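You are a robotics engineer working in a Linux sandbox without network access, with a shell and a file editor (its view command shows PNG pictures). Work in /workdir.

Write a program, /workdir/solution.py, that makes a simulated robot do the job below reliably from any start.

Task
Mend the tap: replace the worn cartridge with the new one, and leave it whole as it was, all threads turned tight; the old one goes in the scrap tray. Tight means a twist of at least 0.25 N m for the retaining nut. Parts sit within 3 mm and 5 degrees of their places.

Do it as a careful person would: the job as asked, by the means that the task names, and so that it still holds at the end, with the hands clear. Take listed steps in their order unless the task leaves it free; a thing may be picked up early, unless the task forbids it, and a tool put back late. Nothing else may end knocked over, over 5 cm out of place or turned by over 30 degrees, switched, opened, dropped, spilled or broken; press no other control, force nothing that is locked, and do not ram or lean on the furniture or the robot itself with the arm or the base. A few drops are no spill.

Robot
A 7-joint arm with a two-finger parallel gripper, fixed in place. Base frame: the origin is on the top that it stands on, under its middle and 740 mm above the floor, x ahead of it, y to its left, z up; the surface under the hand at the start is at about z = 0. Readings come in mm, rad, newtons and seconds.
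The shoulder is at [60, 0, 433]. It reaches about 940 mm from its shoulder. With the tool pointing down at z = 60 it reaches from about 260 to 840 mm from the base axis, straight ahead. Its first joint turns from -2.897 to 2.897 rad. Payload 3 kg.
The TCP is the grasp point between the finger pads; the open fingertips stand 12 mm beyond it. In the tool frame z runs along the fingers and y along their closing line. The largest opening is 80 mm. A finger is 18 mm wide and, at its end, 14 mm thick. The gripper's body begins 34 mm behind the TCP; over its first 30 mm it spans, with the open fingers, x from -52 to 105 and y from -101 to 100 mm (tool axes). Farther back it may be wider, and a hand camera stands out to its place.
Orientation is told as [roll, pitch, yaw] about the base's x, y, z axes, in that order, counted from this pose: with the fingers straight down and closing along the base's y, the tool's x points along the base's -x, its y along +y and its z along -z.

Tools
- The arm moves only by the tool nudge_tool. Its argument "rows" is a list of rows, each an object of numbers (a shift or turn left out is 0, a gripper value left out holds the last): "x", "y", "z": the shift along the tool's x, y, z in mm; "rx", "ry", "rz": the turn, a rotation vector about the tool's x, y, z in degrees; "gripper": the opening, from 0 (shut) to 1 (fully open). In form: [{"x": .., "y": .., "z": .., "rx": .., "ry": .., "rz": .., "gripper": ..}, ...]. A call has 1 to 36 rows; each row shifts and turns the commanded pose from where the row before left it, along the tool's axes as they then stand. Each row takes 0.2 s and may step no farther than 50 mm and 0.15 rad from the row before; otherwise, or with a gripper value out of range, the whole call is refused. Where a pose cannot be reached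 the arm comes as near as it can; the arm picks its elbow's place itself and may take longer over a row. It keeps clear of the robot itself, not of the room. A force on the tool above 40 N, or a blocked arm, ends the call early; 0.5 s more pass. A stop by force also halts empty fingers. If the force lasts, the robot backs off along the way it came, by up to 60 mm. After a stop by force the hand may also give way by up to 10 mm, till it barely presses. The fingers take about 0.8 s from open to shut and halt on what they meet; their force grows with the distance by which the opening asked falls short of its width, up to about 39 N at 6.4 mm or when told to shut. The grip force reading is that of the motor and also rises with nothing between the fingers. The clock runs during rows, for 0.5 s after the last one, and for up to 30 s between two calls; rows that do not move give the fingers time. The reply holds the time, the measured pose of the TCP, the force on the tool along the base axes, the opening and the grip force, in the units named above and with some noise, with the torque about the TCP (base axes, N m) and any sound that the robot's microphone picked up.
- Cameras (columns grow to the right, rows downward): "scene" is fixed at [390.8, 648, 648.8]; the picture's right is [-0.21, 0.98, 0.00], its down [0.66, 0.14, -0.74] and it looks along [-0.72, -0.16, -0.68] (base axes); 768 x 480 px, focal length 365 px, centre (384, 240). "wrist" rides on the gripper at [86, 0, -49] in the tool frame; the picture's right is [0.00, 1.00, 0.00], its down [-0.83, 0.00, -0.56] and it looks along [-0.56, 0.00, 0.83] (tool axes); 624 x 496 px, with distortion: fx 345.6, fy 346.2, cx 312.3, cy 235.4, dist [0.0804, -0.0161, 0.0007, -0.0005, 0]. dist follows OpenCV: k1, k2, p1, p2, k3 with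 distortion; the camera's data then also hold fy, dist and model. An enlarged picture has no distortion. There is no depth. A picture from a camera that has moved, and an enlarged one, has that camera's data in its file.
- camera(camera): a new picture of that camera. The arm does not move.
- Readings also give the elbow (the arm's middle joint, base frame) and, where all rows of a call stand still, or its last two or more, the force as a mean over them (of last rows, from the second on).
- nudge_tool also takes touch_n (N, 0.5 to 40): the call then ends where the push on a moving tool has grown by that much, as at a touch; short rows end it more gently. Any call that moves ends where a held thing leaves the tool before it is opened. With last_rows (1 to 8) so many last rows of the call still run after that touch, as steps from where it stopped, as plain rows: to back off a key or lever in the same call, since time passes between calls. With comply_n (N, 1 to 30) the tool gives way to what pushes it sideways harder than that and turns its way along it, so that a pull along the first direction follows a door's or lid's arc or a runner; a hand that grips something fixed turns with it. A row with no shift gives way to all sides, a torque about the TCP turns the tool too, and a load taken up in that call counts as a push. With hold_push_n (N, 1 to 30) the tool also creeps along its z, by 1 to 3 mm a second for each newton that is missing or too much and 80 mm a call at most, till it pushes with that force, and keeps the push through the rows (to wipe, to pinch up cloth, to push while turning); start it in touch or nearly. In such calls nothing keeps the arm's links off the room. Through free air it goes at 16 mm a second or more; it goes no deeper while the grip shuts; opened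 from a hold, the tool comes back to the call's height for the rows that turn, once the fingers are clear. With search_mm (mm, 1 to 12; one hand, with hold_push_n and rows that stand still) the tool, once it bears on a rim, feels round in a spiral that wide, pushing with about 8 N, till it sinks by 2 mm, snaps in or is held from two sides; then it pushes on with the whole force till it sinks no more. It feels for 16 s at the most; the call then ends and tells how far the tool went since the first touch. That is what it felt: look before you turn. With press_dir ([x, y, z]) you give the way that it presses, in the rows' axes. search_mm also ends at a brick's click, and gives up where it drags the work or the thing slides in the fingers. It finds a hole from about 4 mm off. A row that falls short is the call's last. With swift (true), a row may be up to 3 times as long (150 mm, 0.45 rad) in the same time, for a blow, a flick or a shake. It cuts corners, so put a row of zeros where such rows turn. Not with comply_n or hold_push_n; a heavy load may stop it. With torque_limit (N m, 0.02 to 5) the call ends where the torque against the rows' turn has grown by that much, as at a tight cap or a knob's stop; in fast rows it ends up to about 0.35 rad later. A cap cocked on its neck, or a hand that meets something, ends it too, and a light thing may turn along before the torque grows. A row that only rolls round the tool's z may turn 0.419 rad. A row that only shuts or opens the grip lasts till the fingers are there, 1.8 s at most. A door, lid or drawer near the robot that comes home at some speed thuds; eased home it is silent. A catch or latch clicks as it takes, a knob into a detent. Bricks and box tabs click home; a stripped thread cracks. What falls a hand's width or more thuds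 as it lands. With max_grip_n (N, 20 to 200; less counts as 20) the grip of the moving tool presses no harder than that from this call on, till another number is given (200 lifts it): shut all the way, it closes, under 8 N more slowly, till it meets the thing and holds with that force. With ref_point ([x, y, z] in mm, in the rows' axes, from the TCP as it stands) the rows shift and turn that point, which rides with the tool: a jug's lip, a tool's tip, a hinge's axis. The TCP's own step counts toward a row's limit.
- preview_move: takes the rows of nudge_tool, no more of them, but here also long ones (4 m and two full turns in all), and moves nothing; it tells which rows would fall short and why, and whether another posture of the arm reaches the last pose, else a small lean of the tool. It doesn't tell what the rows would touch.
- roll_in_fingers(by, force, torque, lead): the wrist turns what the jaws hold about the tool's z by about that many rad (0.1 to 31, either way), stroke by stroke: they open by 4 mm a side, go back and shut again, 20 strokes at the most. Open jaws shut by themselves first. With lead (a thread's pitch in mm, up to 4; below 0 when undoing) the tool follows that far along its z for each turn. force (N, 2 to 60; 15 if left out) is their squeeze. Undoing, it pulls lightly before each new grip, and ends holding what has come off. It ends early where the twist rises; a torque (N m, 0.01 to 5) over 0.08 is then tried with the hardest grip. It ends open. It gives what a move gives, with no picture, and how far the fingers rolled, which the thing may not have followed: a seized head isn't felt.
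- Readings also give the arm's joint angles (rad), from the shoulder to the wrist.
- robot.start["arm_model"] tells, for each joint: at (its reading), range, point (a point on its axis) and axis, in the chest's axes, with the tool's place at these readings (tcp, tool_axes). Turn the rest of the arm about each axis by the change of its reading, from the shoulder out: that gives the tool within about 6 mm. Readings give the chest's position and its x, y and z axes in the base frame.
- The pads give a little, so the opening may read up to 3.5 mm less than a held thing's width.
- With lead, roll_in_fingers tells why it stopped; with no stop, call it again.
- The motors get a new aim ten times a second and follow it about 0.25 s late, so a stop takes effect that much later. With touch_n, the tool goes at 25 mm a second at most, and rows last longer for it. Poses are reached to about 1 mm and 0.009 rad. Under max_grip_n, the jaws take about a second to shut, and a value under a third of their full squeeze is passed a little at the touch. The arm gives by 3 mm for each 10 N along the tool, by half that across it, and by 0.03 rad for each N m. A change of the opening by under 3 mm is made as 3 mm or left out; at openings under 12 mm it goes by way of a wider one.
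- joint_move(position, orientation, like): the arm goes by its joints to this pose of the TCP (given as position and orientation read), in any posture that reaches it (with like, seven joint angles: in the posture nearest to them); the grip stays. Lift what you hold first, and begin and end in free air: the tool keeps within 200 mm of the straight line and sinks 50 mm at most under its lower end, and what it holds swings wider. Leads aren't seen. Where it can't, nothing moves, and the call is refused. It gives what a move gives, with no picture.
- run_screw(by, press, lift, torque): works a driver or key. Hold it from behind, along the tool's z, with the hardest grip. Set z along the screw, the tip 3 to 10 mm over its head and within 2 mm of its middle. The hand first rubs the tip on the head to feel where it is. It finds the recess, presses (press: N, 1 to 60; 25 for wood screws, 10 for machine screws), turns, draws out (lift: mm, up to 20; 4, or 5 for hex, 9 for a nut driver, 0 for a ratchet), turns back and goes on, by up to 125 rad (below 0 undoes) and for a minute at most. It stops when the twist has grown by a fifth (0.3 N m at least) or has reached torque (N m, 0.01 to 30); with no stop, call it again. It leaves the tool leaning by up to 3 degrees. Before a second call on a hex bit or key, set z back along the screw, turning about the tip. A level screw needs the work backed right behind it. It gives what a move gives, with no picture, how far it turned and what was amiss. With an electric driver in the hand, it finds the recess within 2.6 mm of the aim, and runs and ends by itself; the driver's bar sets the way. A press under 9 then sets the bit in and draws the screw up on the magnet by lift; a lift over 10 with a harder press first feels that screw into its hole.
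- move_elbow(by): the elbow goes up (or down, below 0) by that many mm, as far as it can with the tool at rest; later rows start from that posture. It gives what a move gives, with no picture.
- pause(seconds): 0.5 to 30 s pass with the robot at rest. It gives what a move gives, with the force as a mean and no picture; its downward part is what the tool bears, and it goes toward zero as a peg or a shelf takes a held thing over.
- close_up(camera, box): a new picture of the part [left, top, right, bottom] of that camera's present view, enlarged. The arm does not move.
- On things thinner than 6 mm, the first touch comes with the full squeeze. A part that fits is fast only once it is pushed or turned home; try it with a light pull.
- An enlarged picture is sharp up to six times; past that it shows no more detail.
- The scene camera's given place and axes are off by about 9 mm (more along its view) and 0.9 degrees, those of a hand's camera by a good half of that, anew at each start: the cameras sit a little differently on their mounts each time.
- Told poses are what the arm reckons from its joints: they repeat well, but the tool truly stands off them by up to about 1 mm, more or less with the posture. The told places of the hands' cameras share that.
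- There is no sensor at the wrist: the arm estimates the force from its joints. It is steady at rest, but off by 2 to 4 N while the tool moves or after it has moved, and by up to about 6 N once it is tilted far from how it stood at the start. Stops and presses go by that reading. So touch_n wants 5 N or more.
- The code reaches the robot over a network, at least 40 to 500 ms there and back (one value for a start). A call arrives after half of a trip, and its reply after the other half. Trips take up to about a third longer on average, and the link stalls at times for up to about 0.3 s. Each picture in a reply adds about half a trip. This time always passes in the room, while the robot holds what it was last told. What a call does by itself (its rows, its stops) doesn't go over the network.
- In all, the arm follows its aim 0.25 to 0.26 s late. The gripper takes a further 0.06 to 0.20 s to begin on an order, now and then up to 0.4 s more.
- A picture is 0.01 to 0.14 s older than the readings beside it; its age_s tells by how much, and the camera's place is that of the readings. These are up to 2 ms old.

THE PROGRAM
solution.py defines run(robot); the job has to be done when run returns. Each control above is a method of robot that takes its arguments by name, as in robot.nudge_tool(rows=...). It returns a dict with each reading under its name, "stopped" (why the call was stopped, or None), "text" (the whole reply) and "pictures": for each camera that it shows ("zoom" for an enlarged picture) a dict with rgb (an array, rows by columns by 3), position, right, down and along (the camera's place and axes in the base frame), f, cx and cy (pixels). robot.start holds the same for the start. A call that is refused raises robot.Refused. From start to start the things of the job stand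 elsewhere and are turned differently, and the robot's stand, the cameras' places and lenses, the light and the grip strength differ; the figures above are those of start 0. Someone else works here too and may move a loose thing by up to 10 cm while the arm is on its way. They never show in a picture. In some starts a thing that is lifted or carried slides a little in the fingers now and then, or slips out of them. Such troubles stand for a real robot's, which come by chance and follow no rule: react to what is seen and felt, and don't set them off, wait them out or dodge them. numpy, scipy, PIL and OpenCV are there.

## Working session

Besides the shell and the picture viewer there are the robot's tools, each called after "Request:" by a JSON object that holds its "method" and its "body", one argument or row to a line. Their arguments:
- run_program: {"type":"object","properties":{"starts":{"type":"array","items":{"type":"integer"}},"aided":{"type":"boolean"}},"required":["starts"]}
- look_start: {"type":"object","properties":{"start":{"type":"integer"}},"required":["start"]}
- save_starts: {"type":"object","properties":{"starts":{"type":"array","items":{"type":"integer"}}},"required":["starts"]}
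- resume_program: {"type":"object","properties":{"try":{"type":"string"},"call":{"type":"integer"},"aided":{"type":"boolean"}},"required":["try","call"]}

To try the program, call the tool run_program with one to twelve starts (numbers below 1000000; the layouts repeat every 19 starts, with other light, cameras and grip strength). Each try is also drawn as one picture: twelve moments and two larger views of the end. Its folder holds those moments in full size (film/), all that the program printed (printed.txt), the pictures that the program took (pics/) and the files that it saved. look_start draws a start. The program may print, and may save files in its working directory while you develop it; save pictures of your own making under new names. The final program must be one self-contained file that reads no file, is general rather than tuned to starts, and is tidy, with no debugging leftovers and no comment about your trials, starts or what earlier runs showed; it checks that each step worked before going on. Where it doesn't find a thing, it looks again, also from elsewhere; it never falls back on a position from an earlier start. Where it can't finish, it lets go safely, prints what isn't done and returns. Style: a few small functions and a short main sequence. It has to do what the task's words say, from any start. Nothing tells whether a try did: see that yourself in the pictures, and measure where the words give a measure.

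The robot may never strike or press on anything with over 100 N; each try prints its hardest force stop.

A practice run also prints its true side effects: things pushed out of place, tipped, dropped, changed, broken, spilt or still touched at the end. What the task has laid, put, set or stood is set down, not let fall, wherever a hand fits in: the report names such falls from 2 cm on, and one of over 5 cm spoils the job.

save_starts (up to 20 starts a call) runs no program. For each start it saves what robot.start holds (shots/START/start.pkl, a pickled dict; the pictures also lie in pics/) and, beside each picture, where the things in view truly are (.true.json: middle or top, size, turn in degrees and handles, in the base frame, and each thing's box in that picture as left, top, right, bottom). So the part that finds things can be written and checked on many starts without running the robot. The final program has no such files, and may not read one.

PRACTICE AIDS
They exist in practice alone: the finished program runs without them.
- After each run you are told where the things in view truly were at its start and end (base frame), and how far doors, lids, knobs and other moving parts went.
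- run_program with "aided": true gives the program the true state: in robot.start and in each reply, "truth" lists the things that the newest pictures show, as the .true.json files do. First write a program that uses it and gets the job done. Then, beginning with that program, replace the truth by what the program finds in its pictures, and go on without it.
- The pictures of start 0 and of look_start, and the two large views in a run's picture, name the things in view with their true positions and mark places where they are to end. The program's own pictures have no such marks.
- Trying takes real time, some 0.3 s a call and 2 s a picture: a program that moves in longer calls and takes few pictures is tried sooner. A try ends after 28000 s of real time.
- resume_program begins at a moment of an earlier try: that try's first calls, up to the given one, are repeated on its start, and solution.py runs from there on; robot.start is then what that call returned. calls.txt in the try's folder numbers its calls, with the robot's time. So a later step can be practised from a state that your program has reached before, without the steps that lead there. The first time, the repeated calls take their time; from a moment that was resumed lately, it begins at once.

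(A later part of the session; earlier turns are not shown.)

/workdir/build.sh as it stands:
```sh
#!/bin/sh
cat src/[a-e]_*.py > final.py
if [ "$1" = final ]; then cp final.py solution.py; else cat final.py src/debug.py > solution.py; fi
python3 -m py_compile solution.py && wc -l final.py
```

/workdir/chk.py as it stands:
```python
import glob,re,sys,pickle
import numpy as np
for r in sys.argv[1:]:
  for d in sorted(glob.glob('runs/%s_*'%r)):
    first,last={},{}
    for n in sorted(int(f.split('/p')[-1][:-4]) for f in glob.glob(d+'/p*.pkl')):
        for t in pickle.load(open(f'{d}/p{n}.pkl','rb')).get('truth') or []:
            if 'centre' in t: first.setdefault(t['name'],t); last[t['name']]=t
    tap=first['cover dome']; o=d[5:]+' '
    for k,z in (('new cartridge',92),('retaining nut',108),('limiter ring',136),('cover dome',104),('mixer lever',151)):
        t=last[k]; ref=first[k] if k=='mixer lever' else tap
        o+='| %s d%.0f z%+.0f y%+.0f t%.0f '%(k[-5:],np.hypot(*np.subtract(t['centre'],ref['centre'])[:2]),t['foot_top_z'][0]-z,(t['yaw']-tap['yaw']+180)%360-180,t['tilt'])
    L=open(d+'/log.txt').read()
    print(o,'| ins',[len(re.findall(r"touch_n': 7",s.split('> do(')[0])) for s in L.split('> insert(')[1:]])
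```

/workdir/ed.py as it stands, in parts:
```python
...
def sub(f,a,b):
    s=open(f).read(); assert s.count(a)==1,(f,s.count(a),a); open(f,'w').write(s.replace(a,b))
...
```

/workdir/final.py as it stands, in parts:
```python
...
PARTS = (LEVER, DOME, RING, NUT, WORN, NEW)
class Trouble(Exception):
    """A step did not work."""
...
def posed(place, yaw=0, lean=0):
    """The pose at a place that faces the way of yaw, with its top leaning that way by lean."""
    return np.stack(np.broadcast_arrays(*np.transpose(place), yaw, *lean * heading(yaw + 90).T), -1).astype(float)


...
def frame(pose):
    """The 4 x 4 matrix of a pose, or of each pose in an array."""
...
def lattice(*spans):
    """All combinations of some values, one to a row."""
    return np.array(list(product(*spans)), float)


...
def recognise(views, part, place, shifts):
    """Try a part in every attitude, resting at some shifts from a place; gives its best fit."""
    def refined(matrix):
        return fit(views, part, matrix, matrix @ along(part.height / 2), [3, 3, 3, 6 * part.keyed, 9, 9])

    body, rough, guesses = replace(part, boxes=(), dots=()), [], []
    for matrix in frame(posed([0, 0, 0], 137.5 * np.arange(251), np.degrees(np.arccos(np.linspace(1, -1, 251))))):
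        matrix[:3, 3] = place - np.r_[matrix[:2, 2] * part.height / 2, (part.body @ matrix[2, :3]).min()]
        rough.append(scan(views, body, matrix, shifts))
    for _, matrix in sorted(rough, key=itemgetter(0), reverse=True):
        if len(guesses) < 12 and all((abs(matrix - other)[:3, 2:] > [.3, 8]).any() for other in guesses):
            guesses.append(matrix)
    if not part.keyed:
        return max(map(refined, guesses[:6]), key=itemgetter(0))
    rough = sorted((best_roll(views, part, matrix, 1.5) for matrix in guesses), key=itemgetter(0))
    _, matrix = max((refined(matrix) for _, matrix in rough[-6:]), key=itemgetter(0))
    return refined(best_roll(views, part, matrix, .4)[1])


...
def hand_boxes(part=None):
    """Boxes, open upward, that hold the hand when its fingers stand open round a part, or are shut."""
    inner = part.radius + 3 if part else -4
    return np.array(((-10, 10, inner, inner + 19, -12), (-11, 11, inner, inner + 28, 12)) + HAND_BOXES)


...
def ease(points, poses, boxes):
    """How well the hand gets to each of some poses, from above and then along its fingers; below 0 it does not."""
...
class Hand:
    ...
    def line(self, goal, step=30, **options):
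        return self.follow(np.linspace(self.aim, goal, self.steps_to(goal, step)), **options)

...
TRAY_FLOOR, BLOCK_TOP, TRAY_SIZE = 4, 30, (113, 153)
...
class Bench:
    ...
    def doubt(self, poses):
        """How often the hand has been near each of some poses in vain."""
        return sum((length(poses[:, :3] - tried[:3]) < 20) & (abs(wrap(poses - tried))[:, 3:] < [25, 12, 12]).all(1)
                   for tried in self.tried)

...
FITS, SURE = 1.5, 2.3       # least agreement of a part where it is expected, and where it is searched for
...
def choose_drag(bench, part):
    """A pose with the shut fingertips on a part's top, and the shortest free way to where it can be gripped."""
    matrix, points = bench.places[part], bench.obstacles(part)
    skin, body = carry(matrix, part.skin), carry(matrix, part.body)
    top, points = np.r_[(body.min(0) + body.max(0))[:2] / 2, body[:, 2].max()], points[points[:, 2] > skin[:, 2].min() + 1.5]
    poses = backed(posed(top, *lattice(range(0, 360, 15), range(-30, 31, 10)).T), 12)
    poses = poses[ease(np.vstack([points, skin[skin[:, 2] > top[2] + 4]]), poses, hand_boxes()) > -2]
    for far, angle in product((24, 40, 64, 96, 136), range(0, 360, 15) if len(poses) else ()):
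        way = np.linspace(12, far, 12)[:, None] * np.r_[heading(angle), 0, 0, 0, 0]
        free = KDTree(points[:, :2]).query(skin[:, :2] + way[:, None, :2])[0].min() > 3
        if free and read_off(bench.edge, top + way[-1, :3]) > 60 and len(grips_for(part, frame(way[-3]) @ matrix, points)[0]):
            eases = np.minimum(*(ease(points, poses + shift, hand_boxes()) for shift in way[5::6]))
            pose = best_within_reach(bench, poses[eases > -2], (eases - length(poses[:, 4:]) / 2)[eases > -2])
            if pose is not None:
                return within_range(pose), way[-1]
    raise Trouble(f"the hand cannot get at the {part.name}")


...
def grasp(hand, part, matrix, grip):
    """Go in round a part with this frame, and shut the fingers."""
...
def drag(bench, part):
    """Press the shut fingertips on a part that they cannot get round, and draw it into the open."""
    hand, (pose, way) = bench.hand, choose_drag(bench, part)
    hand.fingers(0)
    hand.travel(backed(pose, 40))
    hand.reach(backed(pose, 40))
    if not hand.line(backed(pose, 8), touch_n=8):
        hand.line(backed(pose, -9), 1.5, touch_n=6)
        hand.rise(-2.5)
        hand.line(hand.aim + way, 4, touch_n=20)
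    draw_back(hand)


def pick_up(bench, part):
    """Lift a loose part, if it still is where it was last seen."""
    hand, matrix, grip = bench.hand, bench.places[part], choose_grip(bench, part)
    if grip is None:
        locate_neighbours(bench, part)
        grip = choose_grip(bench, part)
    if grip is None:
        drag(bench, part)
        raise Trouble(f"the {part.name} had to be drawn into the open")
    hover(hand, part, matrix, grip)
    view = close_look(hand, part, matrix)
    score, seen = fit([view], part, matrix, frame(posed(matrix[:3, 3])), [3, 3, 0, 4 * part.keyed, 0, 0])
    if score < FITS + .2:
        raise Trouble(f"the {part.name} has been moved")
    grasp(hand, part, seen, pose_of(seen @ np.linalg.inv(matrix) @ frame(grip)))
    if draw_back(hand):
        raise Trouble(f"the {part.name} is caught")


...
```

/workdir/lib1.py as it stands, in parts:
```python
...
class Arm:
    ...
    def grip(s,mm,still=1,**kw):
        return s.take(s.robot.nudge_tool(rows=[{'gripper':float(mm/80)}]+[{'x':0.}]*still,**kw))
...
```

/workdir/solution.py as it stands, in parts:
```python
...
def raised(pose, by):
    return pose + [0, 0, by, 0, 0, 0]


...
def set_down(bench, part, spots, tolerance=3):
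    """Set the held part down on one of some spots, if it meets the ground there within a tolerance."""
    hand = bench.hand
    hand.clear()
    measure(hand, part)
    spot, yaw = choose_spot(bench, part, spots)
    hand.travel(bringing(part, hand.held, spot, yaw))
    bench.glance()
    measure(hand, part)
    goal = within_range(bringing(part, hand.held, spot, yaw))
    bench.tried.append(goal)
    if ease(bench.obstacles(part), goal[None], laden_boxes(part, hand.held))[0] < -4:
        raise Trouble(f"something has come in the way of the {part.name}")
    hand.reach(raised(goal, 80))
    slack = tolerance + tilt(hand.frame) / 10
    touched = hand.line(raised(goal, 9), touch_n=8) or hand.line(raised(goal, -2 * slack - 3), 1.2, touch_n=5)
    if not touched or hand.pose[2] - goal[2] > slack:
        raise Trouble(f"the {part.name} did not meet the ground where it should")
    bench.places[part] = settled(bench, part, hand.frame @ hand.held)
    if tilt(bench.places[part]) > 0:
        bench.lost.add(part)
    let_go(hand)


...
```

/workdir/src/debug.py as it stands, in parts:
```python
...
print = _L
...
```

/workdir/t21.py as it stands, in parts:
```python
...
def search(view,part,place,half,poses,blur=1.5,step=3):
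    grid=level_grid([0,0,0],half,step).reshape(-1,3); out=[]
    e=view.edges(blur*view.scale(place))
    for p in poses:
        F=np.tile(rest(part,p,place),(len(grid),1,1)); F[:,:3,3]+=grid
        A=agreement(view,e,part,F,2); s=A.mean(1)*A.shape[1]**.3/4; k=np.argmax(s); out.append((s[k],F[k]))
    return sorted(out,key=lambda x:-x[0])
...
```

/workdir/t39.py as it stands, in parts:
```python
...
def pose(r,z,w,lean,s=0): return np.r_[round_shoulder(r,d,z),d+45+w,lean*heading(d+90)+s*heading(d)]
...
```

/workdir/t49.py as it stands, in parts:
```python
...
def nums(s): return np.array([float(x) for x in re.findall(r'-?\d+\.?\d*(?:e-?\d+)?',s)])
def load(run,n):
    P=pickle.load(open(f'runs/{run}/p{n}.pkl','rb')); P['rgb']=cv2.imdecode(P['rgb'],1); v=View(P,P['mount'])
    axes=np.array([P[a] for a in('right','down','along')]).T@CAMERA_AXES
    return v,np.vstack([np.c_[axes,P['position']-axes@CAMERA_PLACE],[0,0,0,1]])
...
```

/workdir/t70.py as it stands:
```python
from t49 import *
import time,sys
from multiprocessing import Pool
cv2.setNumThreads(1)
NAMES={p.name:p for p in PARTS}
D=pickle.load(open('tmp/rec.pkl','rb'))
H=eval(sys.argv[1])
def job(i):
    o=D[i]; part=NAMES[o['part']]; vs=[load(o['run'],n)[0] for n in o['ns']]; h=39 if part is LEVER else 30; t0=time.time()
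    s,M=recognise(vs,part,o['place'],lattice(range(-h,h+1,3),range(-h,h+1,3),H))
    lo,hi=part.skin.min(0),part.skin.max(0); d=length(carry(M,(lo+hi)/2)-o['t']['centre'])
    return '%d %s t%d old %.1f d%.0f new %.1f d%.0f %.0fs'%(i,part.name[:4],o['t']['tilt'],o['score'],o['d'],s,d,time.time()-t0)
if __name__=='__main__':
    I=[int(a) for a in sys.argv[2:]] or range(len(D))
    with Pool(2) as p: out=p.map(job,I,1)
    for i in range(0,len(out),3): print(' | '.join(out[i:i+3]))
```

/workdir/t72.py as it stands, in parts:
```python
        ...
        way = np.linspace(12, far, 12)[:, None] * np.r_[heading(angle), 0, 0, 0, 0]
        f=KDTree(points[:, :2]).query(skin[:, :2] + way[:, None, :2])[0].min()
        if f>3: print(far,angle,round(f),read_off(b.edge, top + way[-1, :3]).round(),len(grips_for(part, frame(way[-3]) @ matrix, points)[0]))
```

```bash
cd /workdir; export OMP_NUM_THREADS=1; cp -r src tmp/src_v9; cat ed.py; cat > e1.py <<'E'
from ed import *
sub(B,'''        if len(guesses) < 12 and all(''','''        if len(guesses) < (12 if part.keyed else 20) and all(''')
sub(B,'''map(refined, guesses[:6])''','''map(refined, guesses)''')
sub(E,'''    poses = poses[ease(np.vstack([points, skin[skin[:, 2] > top[2] + 4]]), poses, hand_boxes()) > -2]
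''','''    poses = poses[ease(np.vstack([points, skin[skin[:, 2] > top[2] + 4]]), poses, hand_boxes()) > -2]
    barriers = KDTree(points[points[:, 2] < max(skin[:, 2].max(), BLOCK_TOP) + 5, :2])
''')
sub(E,'''KDTree(points[:, :2]).query(''','''barriers.query(''')
sub(E,'''        hand.line(hand.aim + way, 4, touch_n=20)
''','''        hand.line(hand.aim + way, 4, touch_n=20)
        bench.places[part] = frame(posed((hand.pose - pose)[:3] * [1, 1, 0])) @ bench.places[part]
''')
sub(E,'''    """Lift a loose part, if it still is where it was last seen."""
''','''    """Lift a loose part. If it does not show from before the grip, it has to be found there a second time."""
''')
sub(E,'''    if score < FITS + .2:
        raise Trouble(f"the {part.name} has been moved")
    grasp(''','''    if score < FITS + .2:
        seen = matrix
        if bench.doubt(grip[None]) < 2:
            raise Trouble(f"the {part.name} does not show where it was")
    grasp(''')
E
python3 e1.py; ./build.sh; cat >> t72.py <<'E'
    print(choose_drag(b,part))
E
python3 t72.py | tail -2; python3 t70.py "(1,9,31)" 77 239 240
```

```text
A,B,C,D,E,G=('/workdir/src/'+n for n in('a_head.py','b_vision.py','c_hand.py','d_bench.py','e_job.py','debug.py'))
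def sub(f,a,b):
    s=open(f).read(); assert s.count(a)==1,(f,s.count(a),a); open(f,'w').write(s.replace(a,b))
def cut(f,a,b,new):
    s=open(f).read(); i=s.index(a); j=s.index(b,i+1) if b else len(s); open(f,'w').write(s[:i]+new+s[j:])
1376 final.py
          7.76457135,   28.97777479]), array([-12.        , -20.78460969,   0.        ,   0.        ,
         0.        ,   0.        ]))
77 dome t90 old 0.9 d6 new 2.3 d1 17s | 239 dome t90 old 1.0 d4 new 2.5 d2 17s | 240 dome t90 old 1.1 d8 new 2.7 d2 13s
```

```bash
cd /workdir; export OMP_NUM_THREADS=1; cat > t73.py <<'E'
from t49 import *
import glob,time
from multiprocessing import Pool
cv2.setNumThreads(1)
NAMES={p.name:p for p in PARTS}
out=[]
for f in sorted(glob.glob('runs/0[345]*/log.txt')):
    run=f.split('/')[1]
    if int(run[:3])<36: continue
    for line in open(f):
        m=re.search(r'recognise\(\(pic(\d+), pic(\d+), pic(\d+)\), ([a-z ]+), (\[.*?\])\) = \(([-\d.]+), M(\[.*?\])',line)
        if m and not NAMES[m[4]].keyed and float(m[6])<2.7 and nums(m[7])[2]<100: out.append((float(m[6]),run,[int(m[i]) for i in (1,2,3)],m[4],nums(m[5])))
out.sort(key=lambda o:-o[0])
def job(o):
    part=NAMES[o[3]]; vs=[load(o[1],n)[0] for n in o[2]]
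    s,M=recognise(vs,part,o[4],lattice(range(-30,31,3),range(-30,31,3),(1,9,31)))
    return '%s %d %s %.1f>%.1f'%(o[1],o[2][0],o[3][-4:],o[0],s)
if __name__=='__main__':
    print(len(out))
    with Pool(2) as p: r=p.map(job,out[:40],1)
    for i in range(0,len(r),4): print(' | '.join(r[i:i+4]))
E
python3 t73.py
```

```text
478
037_start15 132 dome 2.7>2.7 | 050_start265 485 dome 2.6>2.6 | 050_start260 633 ring 2.6>2.6 | 050_start260 584 ring 2.3>2.3
036_start6 791 ring 2.1>2.3 | 050_start260 478 ring 2.1>2.2 | 036_start6 864 ring 2.1>2.0 | 036_start6 665 ring 2.1>2.0
036_start6 726 ring 2.1>2.2 | 036_start6 1214 ring 2.1>2.0 | 050_start260 547 ring 2.1>2.1 | 036_start6 929 ring 2.0>2.0
036_start6 1192 ring 2.0>2.0 | 036_start6 1107 ring 2.0>2.0 | 036_start6 1675 ring 2.0>2.0 | 050_start260 468 ring 2.0>2.1
036_start13 1844  nut 2.0>2.0 | 036_start13 1421  nut 1.9>1.9 | 036_start13 1883  nut 1.9>1.9 | 036_start6 1170 ring 1.9>1.9
036_start13 1278  nut 1.9>1.9 | 036_start13 2120  nut 1.9>1.9 | 036_start6 1048 ring 1.9>1.9 | 036_start6 1745 ring 1.9>1.9
036_start13 1554  nut 1.9>1.9 | 036_start13 2016  nut 1.9>1.8 | 036_start13 843  nut 1.9>1.9 | 036_start13 1172  nut 1.9>1.9
036_start6 1271 ring 1.9>1.8 | 036_start13 1815  nut 1.9>1.9 | 036_start13 2684  nut 1.9>1.9 | 036_start6 1397 ring 1.9>1.9
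036_start13 1681  nut 1.9>1.9 | 036_start13 2577  nut 1.9>1.6 | 036_start13 2735  nut 1.9>1.9 | 036_start6 1059 ring 1.9>1.8
036_start6 1366 ring 1.9>1.9 | 036_start13 1982  nut 1.9>1.9 | 036_start13 2281  nut 1.9>1.5 | 036_start13 2399  nut 1.9>1.9
```

```bash
cd /workdir; python3 - <<'E'
import pickle,collections,numpy as np
D=pickle.load(open('tmp/rec.pkl','rb')); s=collections.defaultdict(list)
for o in D:
    if o['d']<5: s[o['part']].append(o['score'])
for k,v in s.items(): print(k,len(v),np.sort(v)[:9].round(1),np.median(v))
E
```

```text
dome 36 [1.  2.6 2.7 2.8 2.8 2.8 2.8 2.8 2.8] 3.67
limiter ring 42 [2.8 3.2 3.4 3.4 3.4 3.5 3.5 3.5 3.5] 3.585
retaining nut 29 [3.8 3.8 3.8 3.9 3.9 3.9 4.  4.  4. ] 3.98
worn cartridge 12 [2.4 2.4 2.5 2.6 2.6 2.7 2.7 2.7 2.7] 2.66
new cartridge 114 [2.7 3.1 3.3 3.3 3.4 3.4 3.5 3.5 3.5] 3.7350000000000003
lever 29 [2.2 2.5 2.8 2.9 3.  3.2 3.2 3.2 3.3] 3.42
```

```bash
cd /workdir; grep -hE "recognise.*(ring|nut|dome)" runs/0[345]*/log.txt | python3 -c "
import sys,re
r=[]
for l in sys.stdin:
    m=re.search(r'\), ([a-z ]+), \[(.*?)\]\) = \(([-\d.]+), M\[(.*?)\]',l)
    if not m: continue
    p=[float(x) for x in m[4].split()]
    if p[2]>95 and float(m[3])>1.7: r.append((m[1],float(m[3]),p[2],round((p[4]**2+p[5]**2)**.5)))
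print(sorted(r))"
```

```text
[('dome', 3.81, 129.67, 32), ('limiter ring', 2.59, 145.23, 177), ('limiter ring', 2.6, 144.72, 178), ('limiter ring', 2.62, 144.9, 177), ('limiter ring', 2.62, 144.99, 178), ('limiter ring', 2.62, 145.28, 177), ('limiter ring', 2.63, 145.03, 177), ('limiter ring', 2.65, 145.1, 177), ('limiter ring', 2.66, 145.27, 177), ('limiter ring', 2.67, 145.24, 178), ('limiter ring', 2.68, 144.75, 178), ('limiter ring', 2.69, 145.27, 178), ('limiter ring', 2.7, 145.09, 178), ('limiter ring', 2.71, 145.03, 178), ('limiter ring', 2.74, 144.91, 178), ('limiter ring', 2.77, 145.16, 179), ('retaining nut', 3.24, 120.61, 10), ('retaining nut', 3.83, 138.45, 39)]
```

```bash
cd /workdir; ./build.sh; grep -n "^INJECT" solution.py
```

```text
1376 final.py
1440:INJECT = 0
```

Request:
{"method": "run_program", "body": {
  "starts": [259,1124,1087,1052,1033,1015,1128,1050,1062,1001,1083,1099],
  "aided": true
}}

```text
start 259: the program ran to its end; ended at 713 s after 436 calls; force stops 1, the hardest at 40 N; side effects: none; picture: runs/059_start259/film.png
truly, at the start (base frame, mm): new cartridge middle [659.0, 259.0, 37.0], turned -52.0 degrees; cover dome middle [406.0, 103.0, 126.0], turned 45.0 degrees; mixer lever middle [427.0, 82.0, 167.0], turned 45.0 degrees; scrap tray top [409.0, 283.0, 4.0], turned 11.0 degrees; scrap tray middle [409.0, 283.0, 14.0], turned 11.0 degrees
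truly, at the end (base frame, mm): cover dome middle [406.0, 103.0, 126.0], turned 44.0 degrees; mixer lever middle [427.0, 82.0, 167.0], turned 45.0 degrees; worn cartridge middle [411.0, 282.0, 41.0], turned 74.0 degrees; scrap tray top [409.0, 283.0, 4.0], turned 11.0 degrees; scrap tray middle [409.0, 283.0, 14.0], turned 11.0 degrees
133 Trying again, as the limiter ring did not meet the ground where it should.
returned

start 1124: the program ran to its end; ended at 927 s after 474 calls; force stops 0; side effects: none; picture: runs/059_start1124/film.png
truly, at the start (base frame, mm): new cartridge middle [280.0, 224.0, 37.0], turned -50.0 degrees; cover dome middle [443.0, 462.0, 126.0], turned -135.0 degrees; mixer lever middle [421.0, 484.0, 167.0], turned -135.0 degrees; scrap tray top [436.0, 302.0, 4.0], turned -154.0 degrees
truly, at the end (base frame, mm): cover dome middle [443.0, 462.0, 126.0], turned -135.0 degrees; mixer lever middle [421.0, 484.0, 167.0], turned -135.0 degrees; worn cartridge middle [434.0, 305.0, 41.0], turned -126.0 degrees; scrap tray top [436.0, 302.0, 4.0], turned -154.0 degrees; scrap tray middle [436.0, 302.0, 14.0], turned -154.0 degrees
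364 Trying again, as a part slipped out of the fingers.
464 Trying again, as the retaining nut does not show where it was.
579 Trying again, as the retaining nut does not lie right in the fingers.
returned

start 1087: the program ran to its end; ended at 709 s after 418 calls; force stops 1, the hardest at 40 N; side effects: none; picture: runs/059_start1087/film.png
truly, at the start (base frame, mm): new cartridge middle [685.0, -54.0, 37.0], turned 170.0 degrees; cover dome middle [410.0, -164.0, 126.0], turned 0.0 degrees; mixer lever middle [410.0, -194.0, 167.0], turned 0.0 degrees; scrap tray top [535.0, -66.0, 4.0], turned 123.0 degrees; scrap tray middle [535.0, -66.0, 14.0], turned 123.0 degrees
truly, at the end (base frame, mm): cover dome middle [410.0, -164.0, 126.0], turned -1.0 degrees; mixer lever middle [410.0, -194.0, 166.0], turned -2.0 degrees; worn cartridge middle [535.0, -67.0, 41.0], turned -5.0 degrees; scrap tray top [535.0, -66.0, 4.0], turned 123.0 degrees; scrap tray middle [535.0, -66.0, 14.0], turned 123.0 degrees; tap leaflet middle [520.0, 184.0, 133.0], turned 4.0 degrees
615 Trying again, as a part slipped out of the fingers.
returned

start 1052: the program ran to its end; ended at 614 s after 393 calls; force stops 0; side effects: none; picture: runs/059_start1052/film.png
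truly, at the start (base frame, mm): new cartridge middle [288.0, 201.0, 37.0], turned -16.0 degrees; cover dome middle [370.0, 139.0, 126.0], turned 45.0 degrees; mixer lever middle [392.0, 117.0, 167.0], turned 45.0 degrees; scrap tray top [450.0, 287.0, 4.0], turned -35.0 degrees; tap leaflet middle [339.0, 488.0, 133.0], turned 46.0 degrees
truly, at the end (base frame, mm): cover dome middle [370.0, 139.0, 126.0], turned 44.0 degrees; mixer lever middle [392.0, 117.0, 167.0], turned 45.0 degrees; worn cartridge middle [449.0, 287.0, 41.0], turned 20.0 degrees; scrap tray top [450.0, 287.0, 4.0], turned -35.0 degrees; scrap tray middle [450.0, 287.0, 14.0], turned -35.0 degrees; tap leaflet middle [339.0, 488.0, 133.0], turned 46.0 degrees
returned

start 1033: the program ran to its end; ended at 796 s after 442 calls; force stops 1, the hardest at 40 N; side effects: none; picture: runs/059_start1033/film.png
truly, at the start (base frame, mm): new cartridge middle [288.0, 201.0, 37.0], turned -16.0 degrees; cover dome middle [370.0, 139.0, 126.0], turned 45.0 degrees; mixer lever middle [392.0, 117.0, 167.0], turned 45.0 degrees; scrap tray top [450.0, 287.0, 4.0], turned -35.0 degrees; scrap tray middle [450.0, 287.0, 14.0], turned -35.0 degrees
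truly, at the end (base frame, mm): cover dome middle [370.0, 139.0, 126.0], turned 45.0 degrees; mixer lever middle [391.0, 117.0, 167.0], turned 44.0 degrees; worn cartridge middle [449.0, 286.0, 41.0], turned -45.0 degrees; scrap tray top [450.0, 287.0, 4.0], turned -35.0 degrees; scrap tray middle [450.0, 287.0, 14.0], turned -35.0 degrees; tap leaflet middle [339.0, 488.0, 133.0], turned 46.0 degrees
67 Trying again, as a part slipped out of the fingers.
335 Trying again, as a part slipped out of the fingers.
returned

start 1015: the program ran to its end; ended at 1115 s after 575 calls; force stops 0; side effects: none; picture: runs/059_start1015/film.png
truly, at the start (base frame, mm): new cartridge middle [534.0, -346.0, 37.0], turned -114.0 degrees; cover dome middle [410.0, -264.0, 126.0], turned 0.0 degrees; mixer lever middle [410.0, -294.0, 167.0], turned 0.0 degrees; scrap tray top [534.0, -151.0, 4.0], turned 121.0 degrees; tap leaflet middle [481.0, 86.0, 133.0], turned -2.0 degrees; scrap tray middle [534.0, -151.0, 14.0], turned 121.0 degrees
truly, at the end (base frame, mm): cover dome middle [410.0, -264.0, 126.0], turned 0.0 degrees; mixer lever middle [409.0, -294.0, 167.0], turned -3.0 degrees; worn cartridge middle [534.0, -153.0, 41.0], turned 36.0 degrees; scrap tray top [534.0, -151.0, 4.0], turned 121.0 degrees; scrap tray middle [534.0, -151.0, 14.0], turned 121.0 degrees; tap leaflet middle [481.0, 86.0, 133.0], turned -2.0 degrees
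272 Trying again, as the retaining nut did not meet the ground where it should.
357 Trying again, as a part slipped out of the fingers.
472 Trying again, as the worn cartridge did not meet the ground where it should.
710 Trying again, as the retaining nut does not show where it was.
returned

start 1128: the program ran to its end; ended at 810 s after 447 calls; force stops 0; side effects: none; picture: runs/059_start1128/film.png
truly, at the start (base frame, mm): new cartridge middle [288.0, 201.0, 37.0], turned -16.0 degrees; cover dome middle [370.0, 139.0, 126.0], turned 45.0 degrees; mixer lever middle [392.0, 117.0, 167.0], turned 45.0 degrees; scrap tray top [450.0, 287.0, 4.0], turned -35.0 degrees; scrap tray middle [450.0, 287.0, 14.0], turned -35.0 degrees
truly, at the end (base frame, mm): cover dome middle [370.0, 139.0, 126.0], turned 45.0 degrees; mixer lever middle [392.0, 118.0, 167.0], turned 47.0 degrees; worn cartridge middle [450.0, 286.0, 41.0], turned 21.0 degrees; scrap tray top [450.0, 287.0, 4.0], turned -35.0 degrees; scrap tray middle [450.0, 287.0, 14.0], turned -35.0 degrees; tap leaflet middle [339.0, 488.0, 133.0], turned 46.0 degrees
647 Trying again, as the lever does not show where it was.
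returned

start 1050: the program ran to its end; ended at 653 s after 390 calls; force stops 0; side effects: none; picture: runs/059_start1050/film.png
truly, at the start (base frame, mm): new cartridge middle [663.0, -261.0, 37.0], turned -60.0 degrees; cover dome middle [410.0, -214.0, 126.0], turned 0.0 degrees; mixer lever middle [410.0, -244.0, 167.0], turned 0.0 degrees; scrap tray top [604.0, -131.0, 4.0], turned -18.0 degrees
truly, at the end (base frame, mm): cover dome middle [410.0, -214.0, 126.0], turned 0.0 degrees; mixer lever middle [410.0, -244.0, 167.0], turned 0.0 degrees; worn cartridge middle [607.0, -132.0, 41.0], turned 47.0 degrees; scrap tray top [604.0, -131.0, 4.0], turned -18.0 degrees; scrap tray middle [604.0, -131.0, 14.0], turned -18.0 degrees; tap leaflet middle [540.0, 125.0, 133.0], turned -4.0 degrees
returned

start 1062: the program ran to its end; ended at 681 s after 388 calls; force stops 1, the hardest at 40 N; side effects: none; picture: runs/059_start1062/film.png
truly, at the start (base frame, mm): new cartridge middle [270.0, 493.0, 37.0], turned -136.0 degrees; cover dome middle [214.0, 360.0, 126.0], turned 90.0 degrees; mixer lever middle [244.0, 360.0, 167.0], turned 90.0 degrees; scrap tray top [116.0, 509.0, 4.0], turned 76.0 degrees; tap leaflet middle [-128.0, 434.0, 133.0], turned 90.0 degrees
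truly, at the end (base frame, mm): cover dome middle [214.0, 360.0, 126.0], turned 90.0 degrees; mixer lever middle [244.0, 360.0, 167.0], turned 90.0 degrees; worn cartridge middle [116.0, 512.0, 41.0], turned 145.0 degrees; scrap tray top [116.0, 509.0, 4.0], turned 76.0 degrees; scrap tray middle [116.0, 509.0, 14.0], turned 76.0 degrees; tap leaflet middle [-128.0, 434.0, 133.0], turned 90.0 degrees
returned

start 1001: the program ran to its end; ended at 744 s after 418 calls; force stops 1, the hardest at 40 N; side effects: none; picture: runs/059_start1001/film.png
truly, at the start (base frame, mm): new cartridge middle [592.0, 601.0, 37.0], turned -127.0 degrees; cover dome middle [335.0, 245.0, 126.0], turned 45.0 degrees; mixer lever middle [356.0, 224.0, 167.0], turned 45.0 degrees; scrap tray top [526.0, 399.0, 4.0], turned -99.0 degrees; tap leaflet middle [206.0, 518.0, 133.0], turned 45.0 degrees; scrap tray middle [526.0, 399.0, 14.0], turned -99.0 degrees
truly, at the end (base frame, mm): cover dome middle [335.0, 245.0, 126.0], turned 45.0 degrees; mixer lever middle [356.0, 224.0, 167.0], turned 45.0 degrees; worn cartridge middle [526.0, 398.0, 41.0], turned -42.0 degrees; scrap tray top [526.0, 399.0, 4.0], turned -99.0 degrees; tap leaflet middle [206.0, 518.0, 133.0], turned 45.0 degrees; scrap tray middle [526.0, 399.0, 14.0], turned -99.0 degrees
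350 Trying again, as the new cartridge does not lie right in the fingers.
returned

start 1083: the program ran to its end; ended at 660 s after 389 calls; force stops 0; side effects: none; picture: runs/059_start1083/film.png
truly, at the start (base frame, mm): new cartridge middle [-4.0, 545.0, 37.0], turned 126.0 degrees; cover dome middle [114.0, 360.0, 126.0], turned 90.0 degrees; mixer lever middle [144.0, 360.0, 167.0], turned 90.0 degrees; scrap tray top [80.0, 736.0, 4.0], turned -31.0 degrees
truly, at the end (base frame, mm): cover dome middle [114.0, 360.0, 126.0], turned 90.0 degrees; mixer lever middle [144.0, 360.0, 167.0], turned 89.0 degrees; worn cartridge middle [75.0, 727.0, 41.0], turned 25.0 degrees; scrap tray top [80.0, 736.0, 4.0], turned -31.0 degrees
returned

start 1099: the program ran to its end; ended at 659 s after 399 calls; force stops 1, the hardest at 40 N; side effects: none; picture: runs/059_start1099/film.png
truly, at the start (base frame, mm): new cartridge middle [812.0, -105.0, 37.0], turned -30.0 degrees; cover dome middle [410.0, -114.0, 126.0], turned 0.0 degrees; mixer lever middle [410.0, -144.0, 167.0], turned 0.0 degrees; scrap tray top [621.0, -20.0, 4.0], turned -154.0 degrees; tap leaflet middle [617.0, 240.0, 133.0], turned 8.0 degrees
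truly, at the end (base frame, mm): cover dome middle [410.0, -114.0, 126.0], turned 0.0 degrees; mixer lever middle [410.0, -144.0, 167.0], turned 0.0 degrees; worn cartridge middle [624.0, -20.0, 41.0], turned 78.0 degrees; scrap tray top [621.0, -20.0, 4.0], turned -154.0 degrees; scrap tray middle [621.0, -20.0, 14.0], turned -154.0 degrees
returned
```

```bash
cd /workdir; export OMP_NUM_THREADS=1; python3 chk.py 059; ./lg 059_start259 112 134 190 | tail -32
```

```text
059_start1001 | ridge d1 z+0 y+0 t0 | g nut d0 z+0 y-17 t0 |  ring d1 z+0 y+0 t0 |  dome d0 z+0 y+0 t0 | lever d0 z+0 y+0 t0  | ins [0, 1, 1, 1, 1, 1]
059_start1015 | ridge d2 z+0 y-1 t0 | g nut d0 z+0 y-33 t0 |  ring d1 z+0 y-4 t0 |  dome d0 z+0 y+0 t0 | lever d1 z+0 y-3 t0  | ins [5, 1, 1, 1, 2]
059_start1033 | ridge d1 z+0 y+0 t0 | g nut d0 z+0 y-175 t0 |  ring d0 z+0 y+21 t0 |  dome d0 z+0 y+0 t0 | lever d1 z+0 y-1 t0  | ins [1, 1, 1, 1, 1]
059_start1050 | ridge d2 z+0 y+0 t0 | g nut d0 z+0 y+159 t0 |  ring d1 z+0 y-1 t0 |  dome d0 z+0 y+0 t0 | lever d0 z+0 y+0 t0  | ins [1, 1, 1, 1, 1]
059_start1052 | ridge d2 z+0 y+0 t0 | g nut d0 z+0 y+171 t0 |  ring d0 z+0 y+0 t0 |  dome d0 z+0 y-1 t0 | lever d0 z+0 y+0 t0  | ins [1, 1, 1, 1, 1]
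059_start1062 | ridge d1 z+0 y+1 t0 | g nut d0 z+0 y-171 t0 |  ring d0 z+0 y+1 t0 |  dome d0 z+0 y+0 t0 | lever d0 z+0 y+0 t0  | ins [1, 1, 1, 1, 1]
059_start1083 | ridge d1 z+0 y-1 t0 | g nut d0 z+0 y-180 t0 |  ring d0 z+0 y+0 t0 |  dome d0 z+0 y+0 t0 | lever d0 z+0 y-1 t0  | ins [1, 1, 1, 1, 1]
059_start1087 | ridge d2 z+0 y-2 t0 | g nut d0 z+0 y+166 t0 |  ring d0 z+0 y+1 t0 |  dome d0 z+0 y-1 t0 | lever d0 z+0 y-2 t0  | ins [2, 1, 1, 1, 3]
059_start1099 | ridge d1 z+0 y-2 t0 | g nut d0 z+0 y+168 t0 |  ring d1 z+0 y+0 t0 |  dome d0 z+0 y+0 t0 | lever d0 z+0 y+0 t0  | ins [1, 1, 1, 1, 1]
059_start1124 | ridge d2 z+0 y-1 t0 | g nut d0 z+0 y+156 t0 |  ring d0 z+0 y+8 t0 |  dome d0 z+0 y+0 t0 | lever d0 z+0 y+0 t0  | ins [1, 0, 1, 1, 1, 1]
059_start1128 | ridge d2 z+0 y-1 t0 | g nut d0 z+0 y+169 t0 |  ring d0 z+0 y+0 t0 |  dome d0 z+0 y+0 t0 | lever d1 z+0 y+2 t0  | ins [1, 1, 1, 1, 3]
059_start259 | ridge d1 z+0 y-2 t0 | g nut d0 z+0 y+168 t0 |  ring d0 z+0 y-16 t0 |  dome d0 z+0 y-1 t0 | lever d0 z+0 y+0 t0  | ins [2, 1, 1, 1, 1]
 112.9 #77 nudge_2 [406.1 104. 150.8 61.7 0.1 -0.2] F [0.1, 0.2, -0.9] Tz -0.16 gap 31.2 q3 -0.4 e41 
 114.7 #78 nudge_6 [405.6 104.1 164.8 61.7 0. -0.2] F [0.4, -0.4, -1.0] Tz -0.2 gap 31.2 q3 -0.5 e33 
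 115.7 #79 nudge_2 [405.9 103.8 194.7 61.7 0.1 -0.2] F [1.2, 0.0, -2.7] Tz -0.13 gap 31.2 q3 -0.7 e4 
 115.7 > set_down(ring, arr, 3)
 115.7 #80 pic | ring [406.0, 103.0, 184.0] y45 t0 z180.0 | dome [551.0, 164.0, 22.0] y-17 t0 z0.0
 115.7 < fit((pic80), ring, M[405.25 103.95 179.89 -45.01 -0.1 -0. ]) = (4.23, M[405.25 103.85 180.18 -45.01 0.37 -0.3 ])
 115.7 < fit((pic80), ring, M[405.25 103.95 179.89 -45.01 -0.1 -0. ]) = (4.23, M[405.25 103.85 180.18 -45.01 0.37 -0.3 ])
 115.7 < measure(ring) = True M[ -0.31 -0.05 -13.26 -106.67 0.08 -0.33]
 115.7 #81 preview ok
 115.7 #82 preview ok
 115.7 #83 preview ok
 115.7 #84 preview ok
 115.7 #85 preview ok
 115.7 #86 preview ok
 115.7 #87 preview ok
 115.7 < choose_spot(ring, arr) = ([550. 405. 0.], _) cpu 5
 122.9 #88 move_e0 {'by': 150} [406. 103.8 194.5 61.7 0. -0.2] F [1.2, -0.2, -2.6] Tz -0.13 gap 31.2 q3 -0.6 e5 {'out of reach, approached ': 'row 1'}
 125.7 #89 nudge_11 [549.5 404.9 193.7 90.3 -0. 0.2] F [0.4, 0.6, -1.4] Tz -0.34 gap 31.2 q3 -0.3 e48 
 125.7 #90 pic | ring [550.0, 404.0, 183.0] y74 t0 z179.0
 125.7 < glance() = False [407.52 284.07 0. 10.62 -0. 0. ]
 125.7 #91 pic
 125.7 < fit((pic91), ring, M[549.07 405.23 179.3 -16.42 0.37 0.18]) = (4.56, M[549.04 405.13 179.36 -16.42 0.42 0.28])
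 125.7 < fit((pic91), ring, M[549.07 405.23 179.3 -16.42 0.37 0.18]) = (4.56, M[549.04 405.13 179.36 -16.42 0.42 0.29])
 125.7 < measure(ring) = True M[ -0.3 -0.02 -13.28 -106.67 0.18 -0.38]
 128.0 #92 nudge_4 [550.1 405.2 95.4 90.2 0.1 0.1] F [0.7, 1.5, -0.9] Tz -0.27 gap 31.0 q3 -0.3 e52 
 131.4 #93 nudge_3 {'touch_n': 8} [550.7 404.8 22.9 90.2 0.1 0.2] F [-0.2, -0.7, -1.2] Tz -0.03 gap 31.0 q3 -0.2 e48 
 133.3 #94 nudge_15 {'touch_n': 5} [551.2 405. 18.9 90.2 0.1 0.2] F [-0.5, -0.1, -0.2] Tz 0.02 gap 31.0 q3 -0.2 e47 STOP 6: touch
 133.3 Trying again, as the ring did not meet the ground where it should.
 133.3 > recover(ring)
```

```bash
cd /workdir; ./lg 059_start1015 250 275 200 | tail -24; echo; ./lg 059_start1015 450 475 200 | tail -24
```

```text
 256.9 #145 nudge_3 [ 410. -262.6 207.3 97.9 0.2 0.3] F [-0.5, -0.3, -0.8] Tz -0.02 gap 48.4 q3 0.4 e-19 
 256.9 > set_down(nut, arr, 3)
 256.9 #146 pic | ring [400.0, -151.0, 5.0] y52 t0 z0.0 | nut [410.0, -262.0, 195.0] y177 t1 z180.0 | cartridge [410.0, -266.0, 129.0] y0 t0 z92.0
 256.9 < fit((pic146), nut, M[ 409.66 -261.53 179.76 89.8 0.07 0.1 ]) = (4.11, M[ 409.24 -260.67 180.34 89.8 0.53 0.66])
 256.9 < fit((pic146), nut, M[ 409.66 -261.53 179.76 89.8 0.07 0.1 ]) = (4.11, M[ 409.24 -260.67 180.34 89.8 0.53 0.66])
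 256.9 < measure(nut) = True M[ 0.31 0.29 -24.71 -8. 0.38 -0.59]
 256.9 #147 preview ok
 256.9 #148 preview ok
 256.9 #149 preview ok
 256.9 < choose_spot(nut, arr) = ([ 655. -375. 0.], _)
 263.0 #150 nudge_9 [ 655.9 -374.9 207.3 45.1 -0.7 0.8] F [-0.4, 0.6, -0.7] Tz 0.02 gap 48.4 q3 0.2 e-20 
 263.0 #151 pic | nut [656.0, -374.0, 194.0] y124 t1 z180.0
 263.0 < glance() = False [ 533.24 -152.06 0. 120.96 -0. -0. ]
 263.0 #152 pic | nut [656.0, -375.0, 194.0] y124 t1 z180.0
 263.0 < fit((pic152), nut, M[ 654.83 -374.41 181.06 37.04 -0.24 0.64]) = (4.21, M[ 655.29 -373.93 180.64 37.04 -0.17 0.63])
 263.0 < fit((pic152), nut, M[ 654.83 -374.41 181.06 37.04 -0.24 0.64]) = (4.21, M[ 655.29 -373.93 180.64 37.04 -0.17 0.63])
 263.0 < measure(nut) = True M[ 0.33 0.31 -24.75 -8. 0.42 -0.65]
 266.3 #153 nudge_4 [ 656.1 -376. 107.4 45.2 -0.8 0.8] F [-3.0, -1.2, -0.7] Tz -0.05 gap 48.4 q3 0.1 e-21 
 269.9 #154 nudge_3 {'touch_n': 8} [ 655.9 -376.1 35.8 45.2 -0.8 0.8] F [-0.5, 0.0, 0.5] Tz 0.13 gap 48.3 q3 0.1 e-19 
 272.2 #155 nudge_16 {'touch_n': 5} [ 656.5 -376.2 31.7 45. -0.6 0.6] F [-0.8, 0.8, 1.6] Tz 0.05 gap 48.3 q3 0.1 e-20 STOP 8: touch
 272.2 Trying again, as the nut did not meet the ground where it should.
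 272.2 > recover(nut)
 273.5 #156 nudge_2 [ 656.5 -376.2 31.7 45. -0.6 0.6] F [-0.5, 0.8, 1.2] Tz 0.06 gap 48.3 q3 0.1 e-20 
 273.5 > draw_back()

 459.2 #246 pic | cartridge [498.0, -172.0, 296.0] y18 t0 z259.0
 459.2 < fit((pic246), worn cartridge, M[ 497.35 -170.4 259.63 -71.19 -0.19 -0.31]) = (3.35, M[ 497.74 -170.15 259.26 -72.22 -0.3 -0.41])
 459.2 < fit((pic246), worn cartridge, M[ 497.35 -170.4 259.63 -71.19 -0.19 -0.31]) = (3.35, M[ 497.74 -170.15 259.26 -72.38 -0.3 -0.42])
 459.2 < fit((pic246), worn cartridge, M[ 497.74 -170.15 259.26 -73.22 -0.3 -0.41]) = (3.36, M[ 497.75 -170.14 259.26 -72.51 -0.3 -0.42])
 459.2 < fit((pic246), worn cartridge, M[ 497.74 -170.15 259.26 -73.38 -0.3 -0.42]) = (3.36, M[ 497.75 -170.14 259.26 -72.53 -0.3 -0.42])
 459.2 < measure(worn cartridge) = True M[ -0.4 0.05 -40.3 -99.1 -0.15 -0.16]
 459.2 #247 preview ok
 459.2 < choose_spot(worn cartridge, arr) = ([ 534.12 -151.03 4. ], _)
 463.1 #248 nudge_3 [ 535.5 -152.4 221.8 15. 0. -0.1] F [0.4, 0.3, -0.4] Tz 0.01 gap 33.7 q3 0.4 e-28 
 463.1 #249 pic | cartridge [535.0, -154.0, 217.0] y6 t0 z179.0
 463.1 < glance() = True [ 534.85 -150.59 0. 120.96 -0. -0. ]
 463.1 #250 pic
 463.1 < fit((pic250), worn cartridge, M[ 534.81 -151.85 179.81 -84.26 -0.25 -0.24]) = (3.53, M[ 535.23 -151.75 179.56 -84.61 -0.23 -0.26])
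 463.1 < fit((pic250), worn cartridge, M[ 534.81 -151.85 179.81 -84.26 -0.25 -0.24]) = (3.53, M[ 535.23 -151.74 179.56 -84.5 -0.22 -0.25])
 463.1 < fit((pic250), worn cartridge, M[ 535.23 -151.75 179.56 -84.61 -0.23 -0.26]) = (3.53, M[ 535.23 -151.74 179.56 -84.51 -0.22 -0.25])
 463.1 < fit((pic250), worn cartridge, M[ 535.23 -151.74 179.56 -84.5 -0.22 -0.25]) = (3.53, M[ 535.23 -151.74 179.56 -84.5 -0.23 -0.26])
 463.1 < measure(worn cartridge) = True M[ -0.39 0.05 -40.31 -99.45 -0.13 -0.18]
 467.1 #251 nudge_4 [ 534.8 -152.3 125.6 15. 0. -0.1] F [0.3, -0.1, 0.9] Tz -0.07 gap 33.3 q3 0.2 e-42 
 470.7 #252 nudge_3 {'touch_n': 8} [ 534.9 -151.7 54.9 15. 0. -0.1] F [-1.0, 1.5, 0.1] Tz -0.04 gap 33.3 q3 0.1 e-39 
 472.7 #253 nudge_15 {'touch_n': 5} [ 535.3 -152.3 50.7 14.9 -0.1 -0.1] F [0.5, -0.1, 0.3] Tz 0.02 gap 33.3 q3 0.1 e-39 STOP 6: touch
 472.7 Trying again, as the worn cartridge did not meet the ground where it should.
 472.7 > recover(worn cartridge)
 473.9 #254 nudge_2 [ 535.3 -152.2 50.7 14.9 -0.1 -0.1] F [0.4, -0.1, 0.4] Tz 0.01 gap 33.3 q3 0.1 e-39 
 473.9 > draw_back()
```

```bash
cd /workdir; for r in 043 044 046 047 049 050 059; do grep -h -B1 "did not meet the ground" runs/${r}_*/log.txt | grep nudge | cut -c1-170 | sed "s/^/$r /"; done; for r in 043 044 046 047 049 059; do cat runs/${r}_*/log.txt; done | grep -o "Trying again, as .*" | sed -E 's/the (lever|dome|limiter ring|retaining nut|worn cartridge|new cartridge)/X/' | sort | uniq -c | sort -rn
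```

```text
047  313.8    #167 nudge_16 {'touch_n': 5} [625.9 300.4  30.8   0.2  -0.    1. ] F [-0.1, 0.6, 0.4] Tz -0.18 gap 48.3 q3 2.5 e143 stopped in row 8: the force on the tool chan
059  272.2    #155 nudge_16 {'touch_n': 5} [ 656.5 -376.2   31.7   45.    -0.6    0.6] F [-0.8, 0.8, 1.6] Tz 0.05 gap 48.3 q3 0.1 e-20 stopped in row 8: the force on the tool
059  472.7    #253 nudge_15 {'touch_n': 5} [ 535.3 -152.3   50.7   14.9   -0.1   -0.1] F [0.5, -0.1, 0.3] Tz 0.02 gap 33.3 q3 0.1 e-39 stopped in row 6: the force on the tool
059  133.3    #94 nudge_15 {'touch_n': 5} [551.2 405.   18.9  90.2   0.1   0.2] F [-0.5, -0.1, -0.2] Tz 0.02 gap 31.0 q3 -0.2 e47 stopped in row 6: the force on the tool chan
     25 Trying again, as a part slipped out of the fingers.
     14 Trying again, as X does not lie right in the fingers.
     10 Trying again, as X has been moved.
      4 Trying again, as X did not meet the ground where it should.
      3 Trying again, as X does not show where it was.
      1 Trying again, as there is no room for X.
```

```bash
cd /workdir; cat > e2.py <<'E'
from ed import *
sub(E,'''    touched = hand.line(raised(goal, 9), touch_n=8) or hand.line(raised(goal, -2 * slack - 3), 1.2, touch_n=5)
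''','''    under = raised(goal, -2 * slack - 3)
    touched = hand.line(raised(goal, 9), touch_n=8) or hand.line(under, 1.2, touch_n=5)
    if touched and hand.pose[2] - goal[2] > slack:      # the estimated force may stop the hand in free air
        touched = hand.line(under, 1.2, touch_n=5)
''')
E
python3 e2.py; ./build.sh final; cp solution.py tmp/final_v4.py; cp -r src tmp/src_v10; python3 -m pyflakes solution.py 2>&1 | head; grep -n -i -E "debug|trial|truth|pickle|open\(|start [0-9]|print\(" solution.py; awk '{ if (length($0)>135) print FILENAME": "FNR": "length($0) }' solution.py; grep -n "#" solution.py | grep -v -- "# ----"
```

```text
1379 final.py
python3.13: No module named pyflakes
1363:            print(f"Trying again, as {trouble}.")
1379:        print(f"Stopped, as {trouble}. Not done:", ", ".join(f"{step.__name__} the {part.name}" for step, part in steps))
23:    outline: tuple      # (radius, height) all round the section of its round body
24:    rims: tuple         # (radius, height) of the circles that show as edges
25:    grip: float         # height of the TCP over its foot when it is held upright
26:    entry: float        # height of its foot where it enters its close fit on the tap
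27:    seat: float         # height of its foot when it is home
28:    proud: float = 0    # how far over that it rests until it is screwed or pressed down
29:    boxes: tuple = ()   # its square pieces: x from, to, half width, z from, to, rise along x
30:    dots: tuple = ()    # middles of its printed dots
373:HIGH = 235                      # TCP height at which the empty hand travels
374:FOLDED = 218                    # the wrist comes no nearer to the shoulder
375:WRIST_RANGE = (-100, 190)       # the hand's yaw, counted from the arm's direction
381:              (-45, 58, 0, 101, 100), (-100, 100, 0, 100, 175))    # x from, to, half width from, to, z from
639:               (90, 50, 0, 225), (135, 0, -60, 300), (135, 0, 0, 230), (170, 0, 0, 205))  # turn, ahead, left, z
819:        heights[(abs(FLOOR_PLAN[..., :2] - [-27, 47]) < 180).all(-1)] = 110     # the robot's stand
842:FITS, SURE = 1.5, 2.3       # least agreement of a part where it is expected, and where it is searched for
1199:    if touched and hand.pose[2] - goal[2] > slack:      # the estimated force may stop the hand in free air
```

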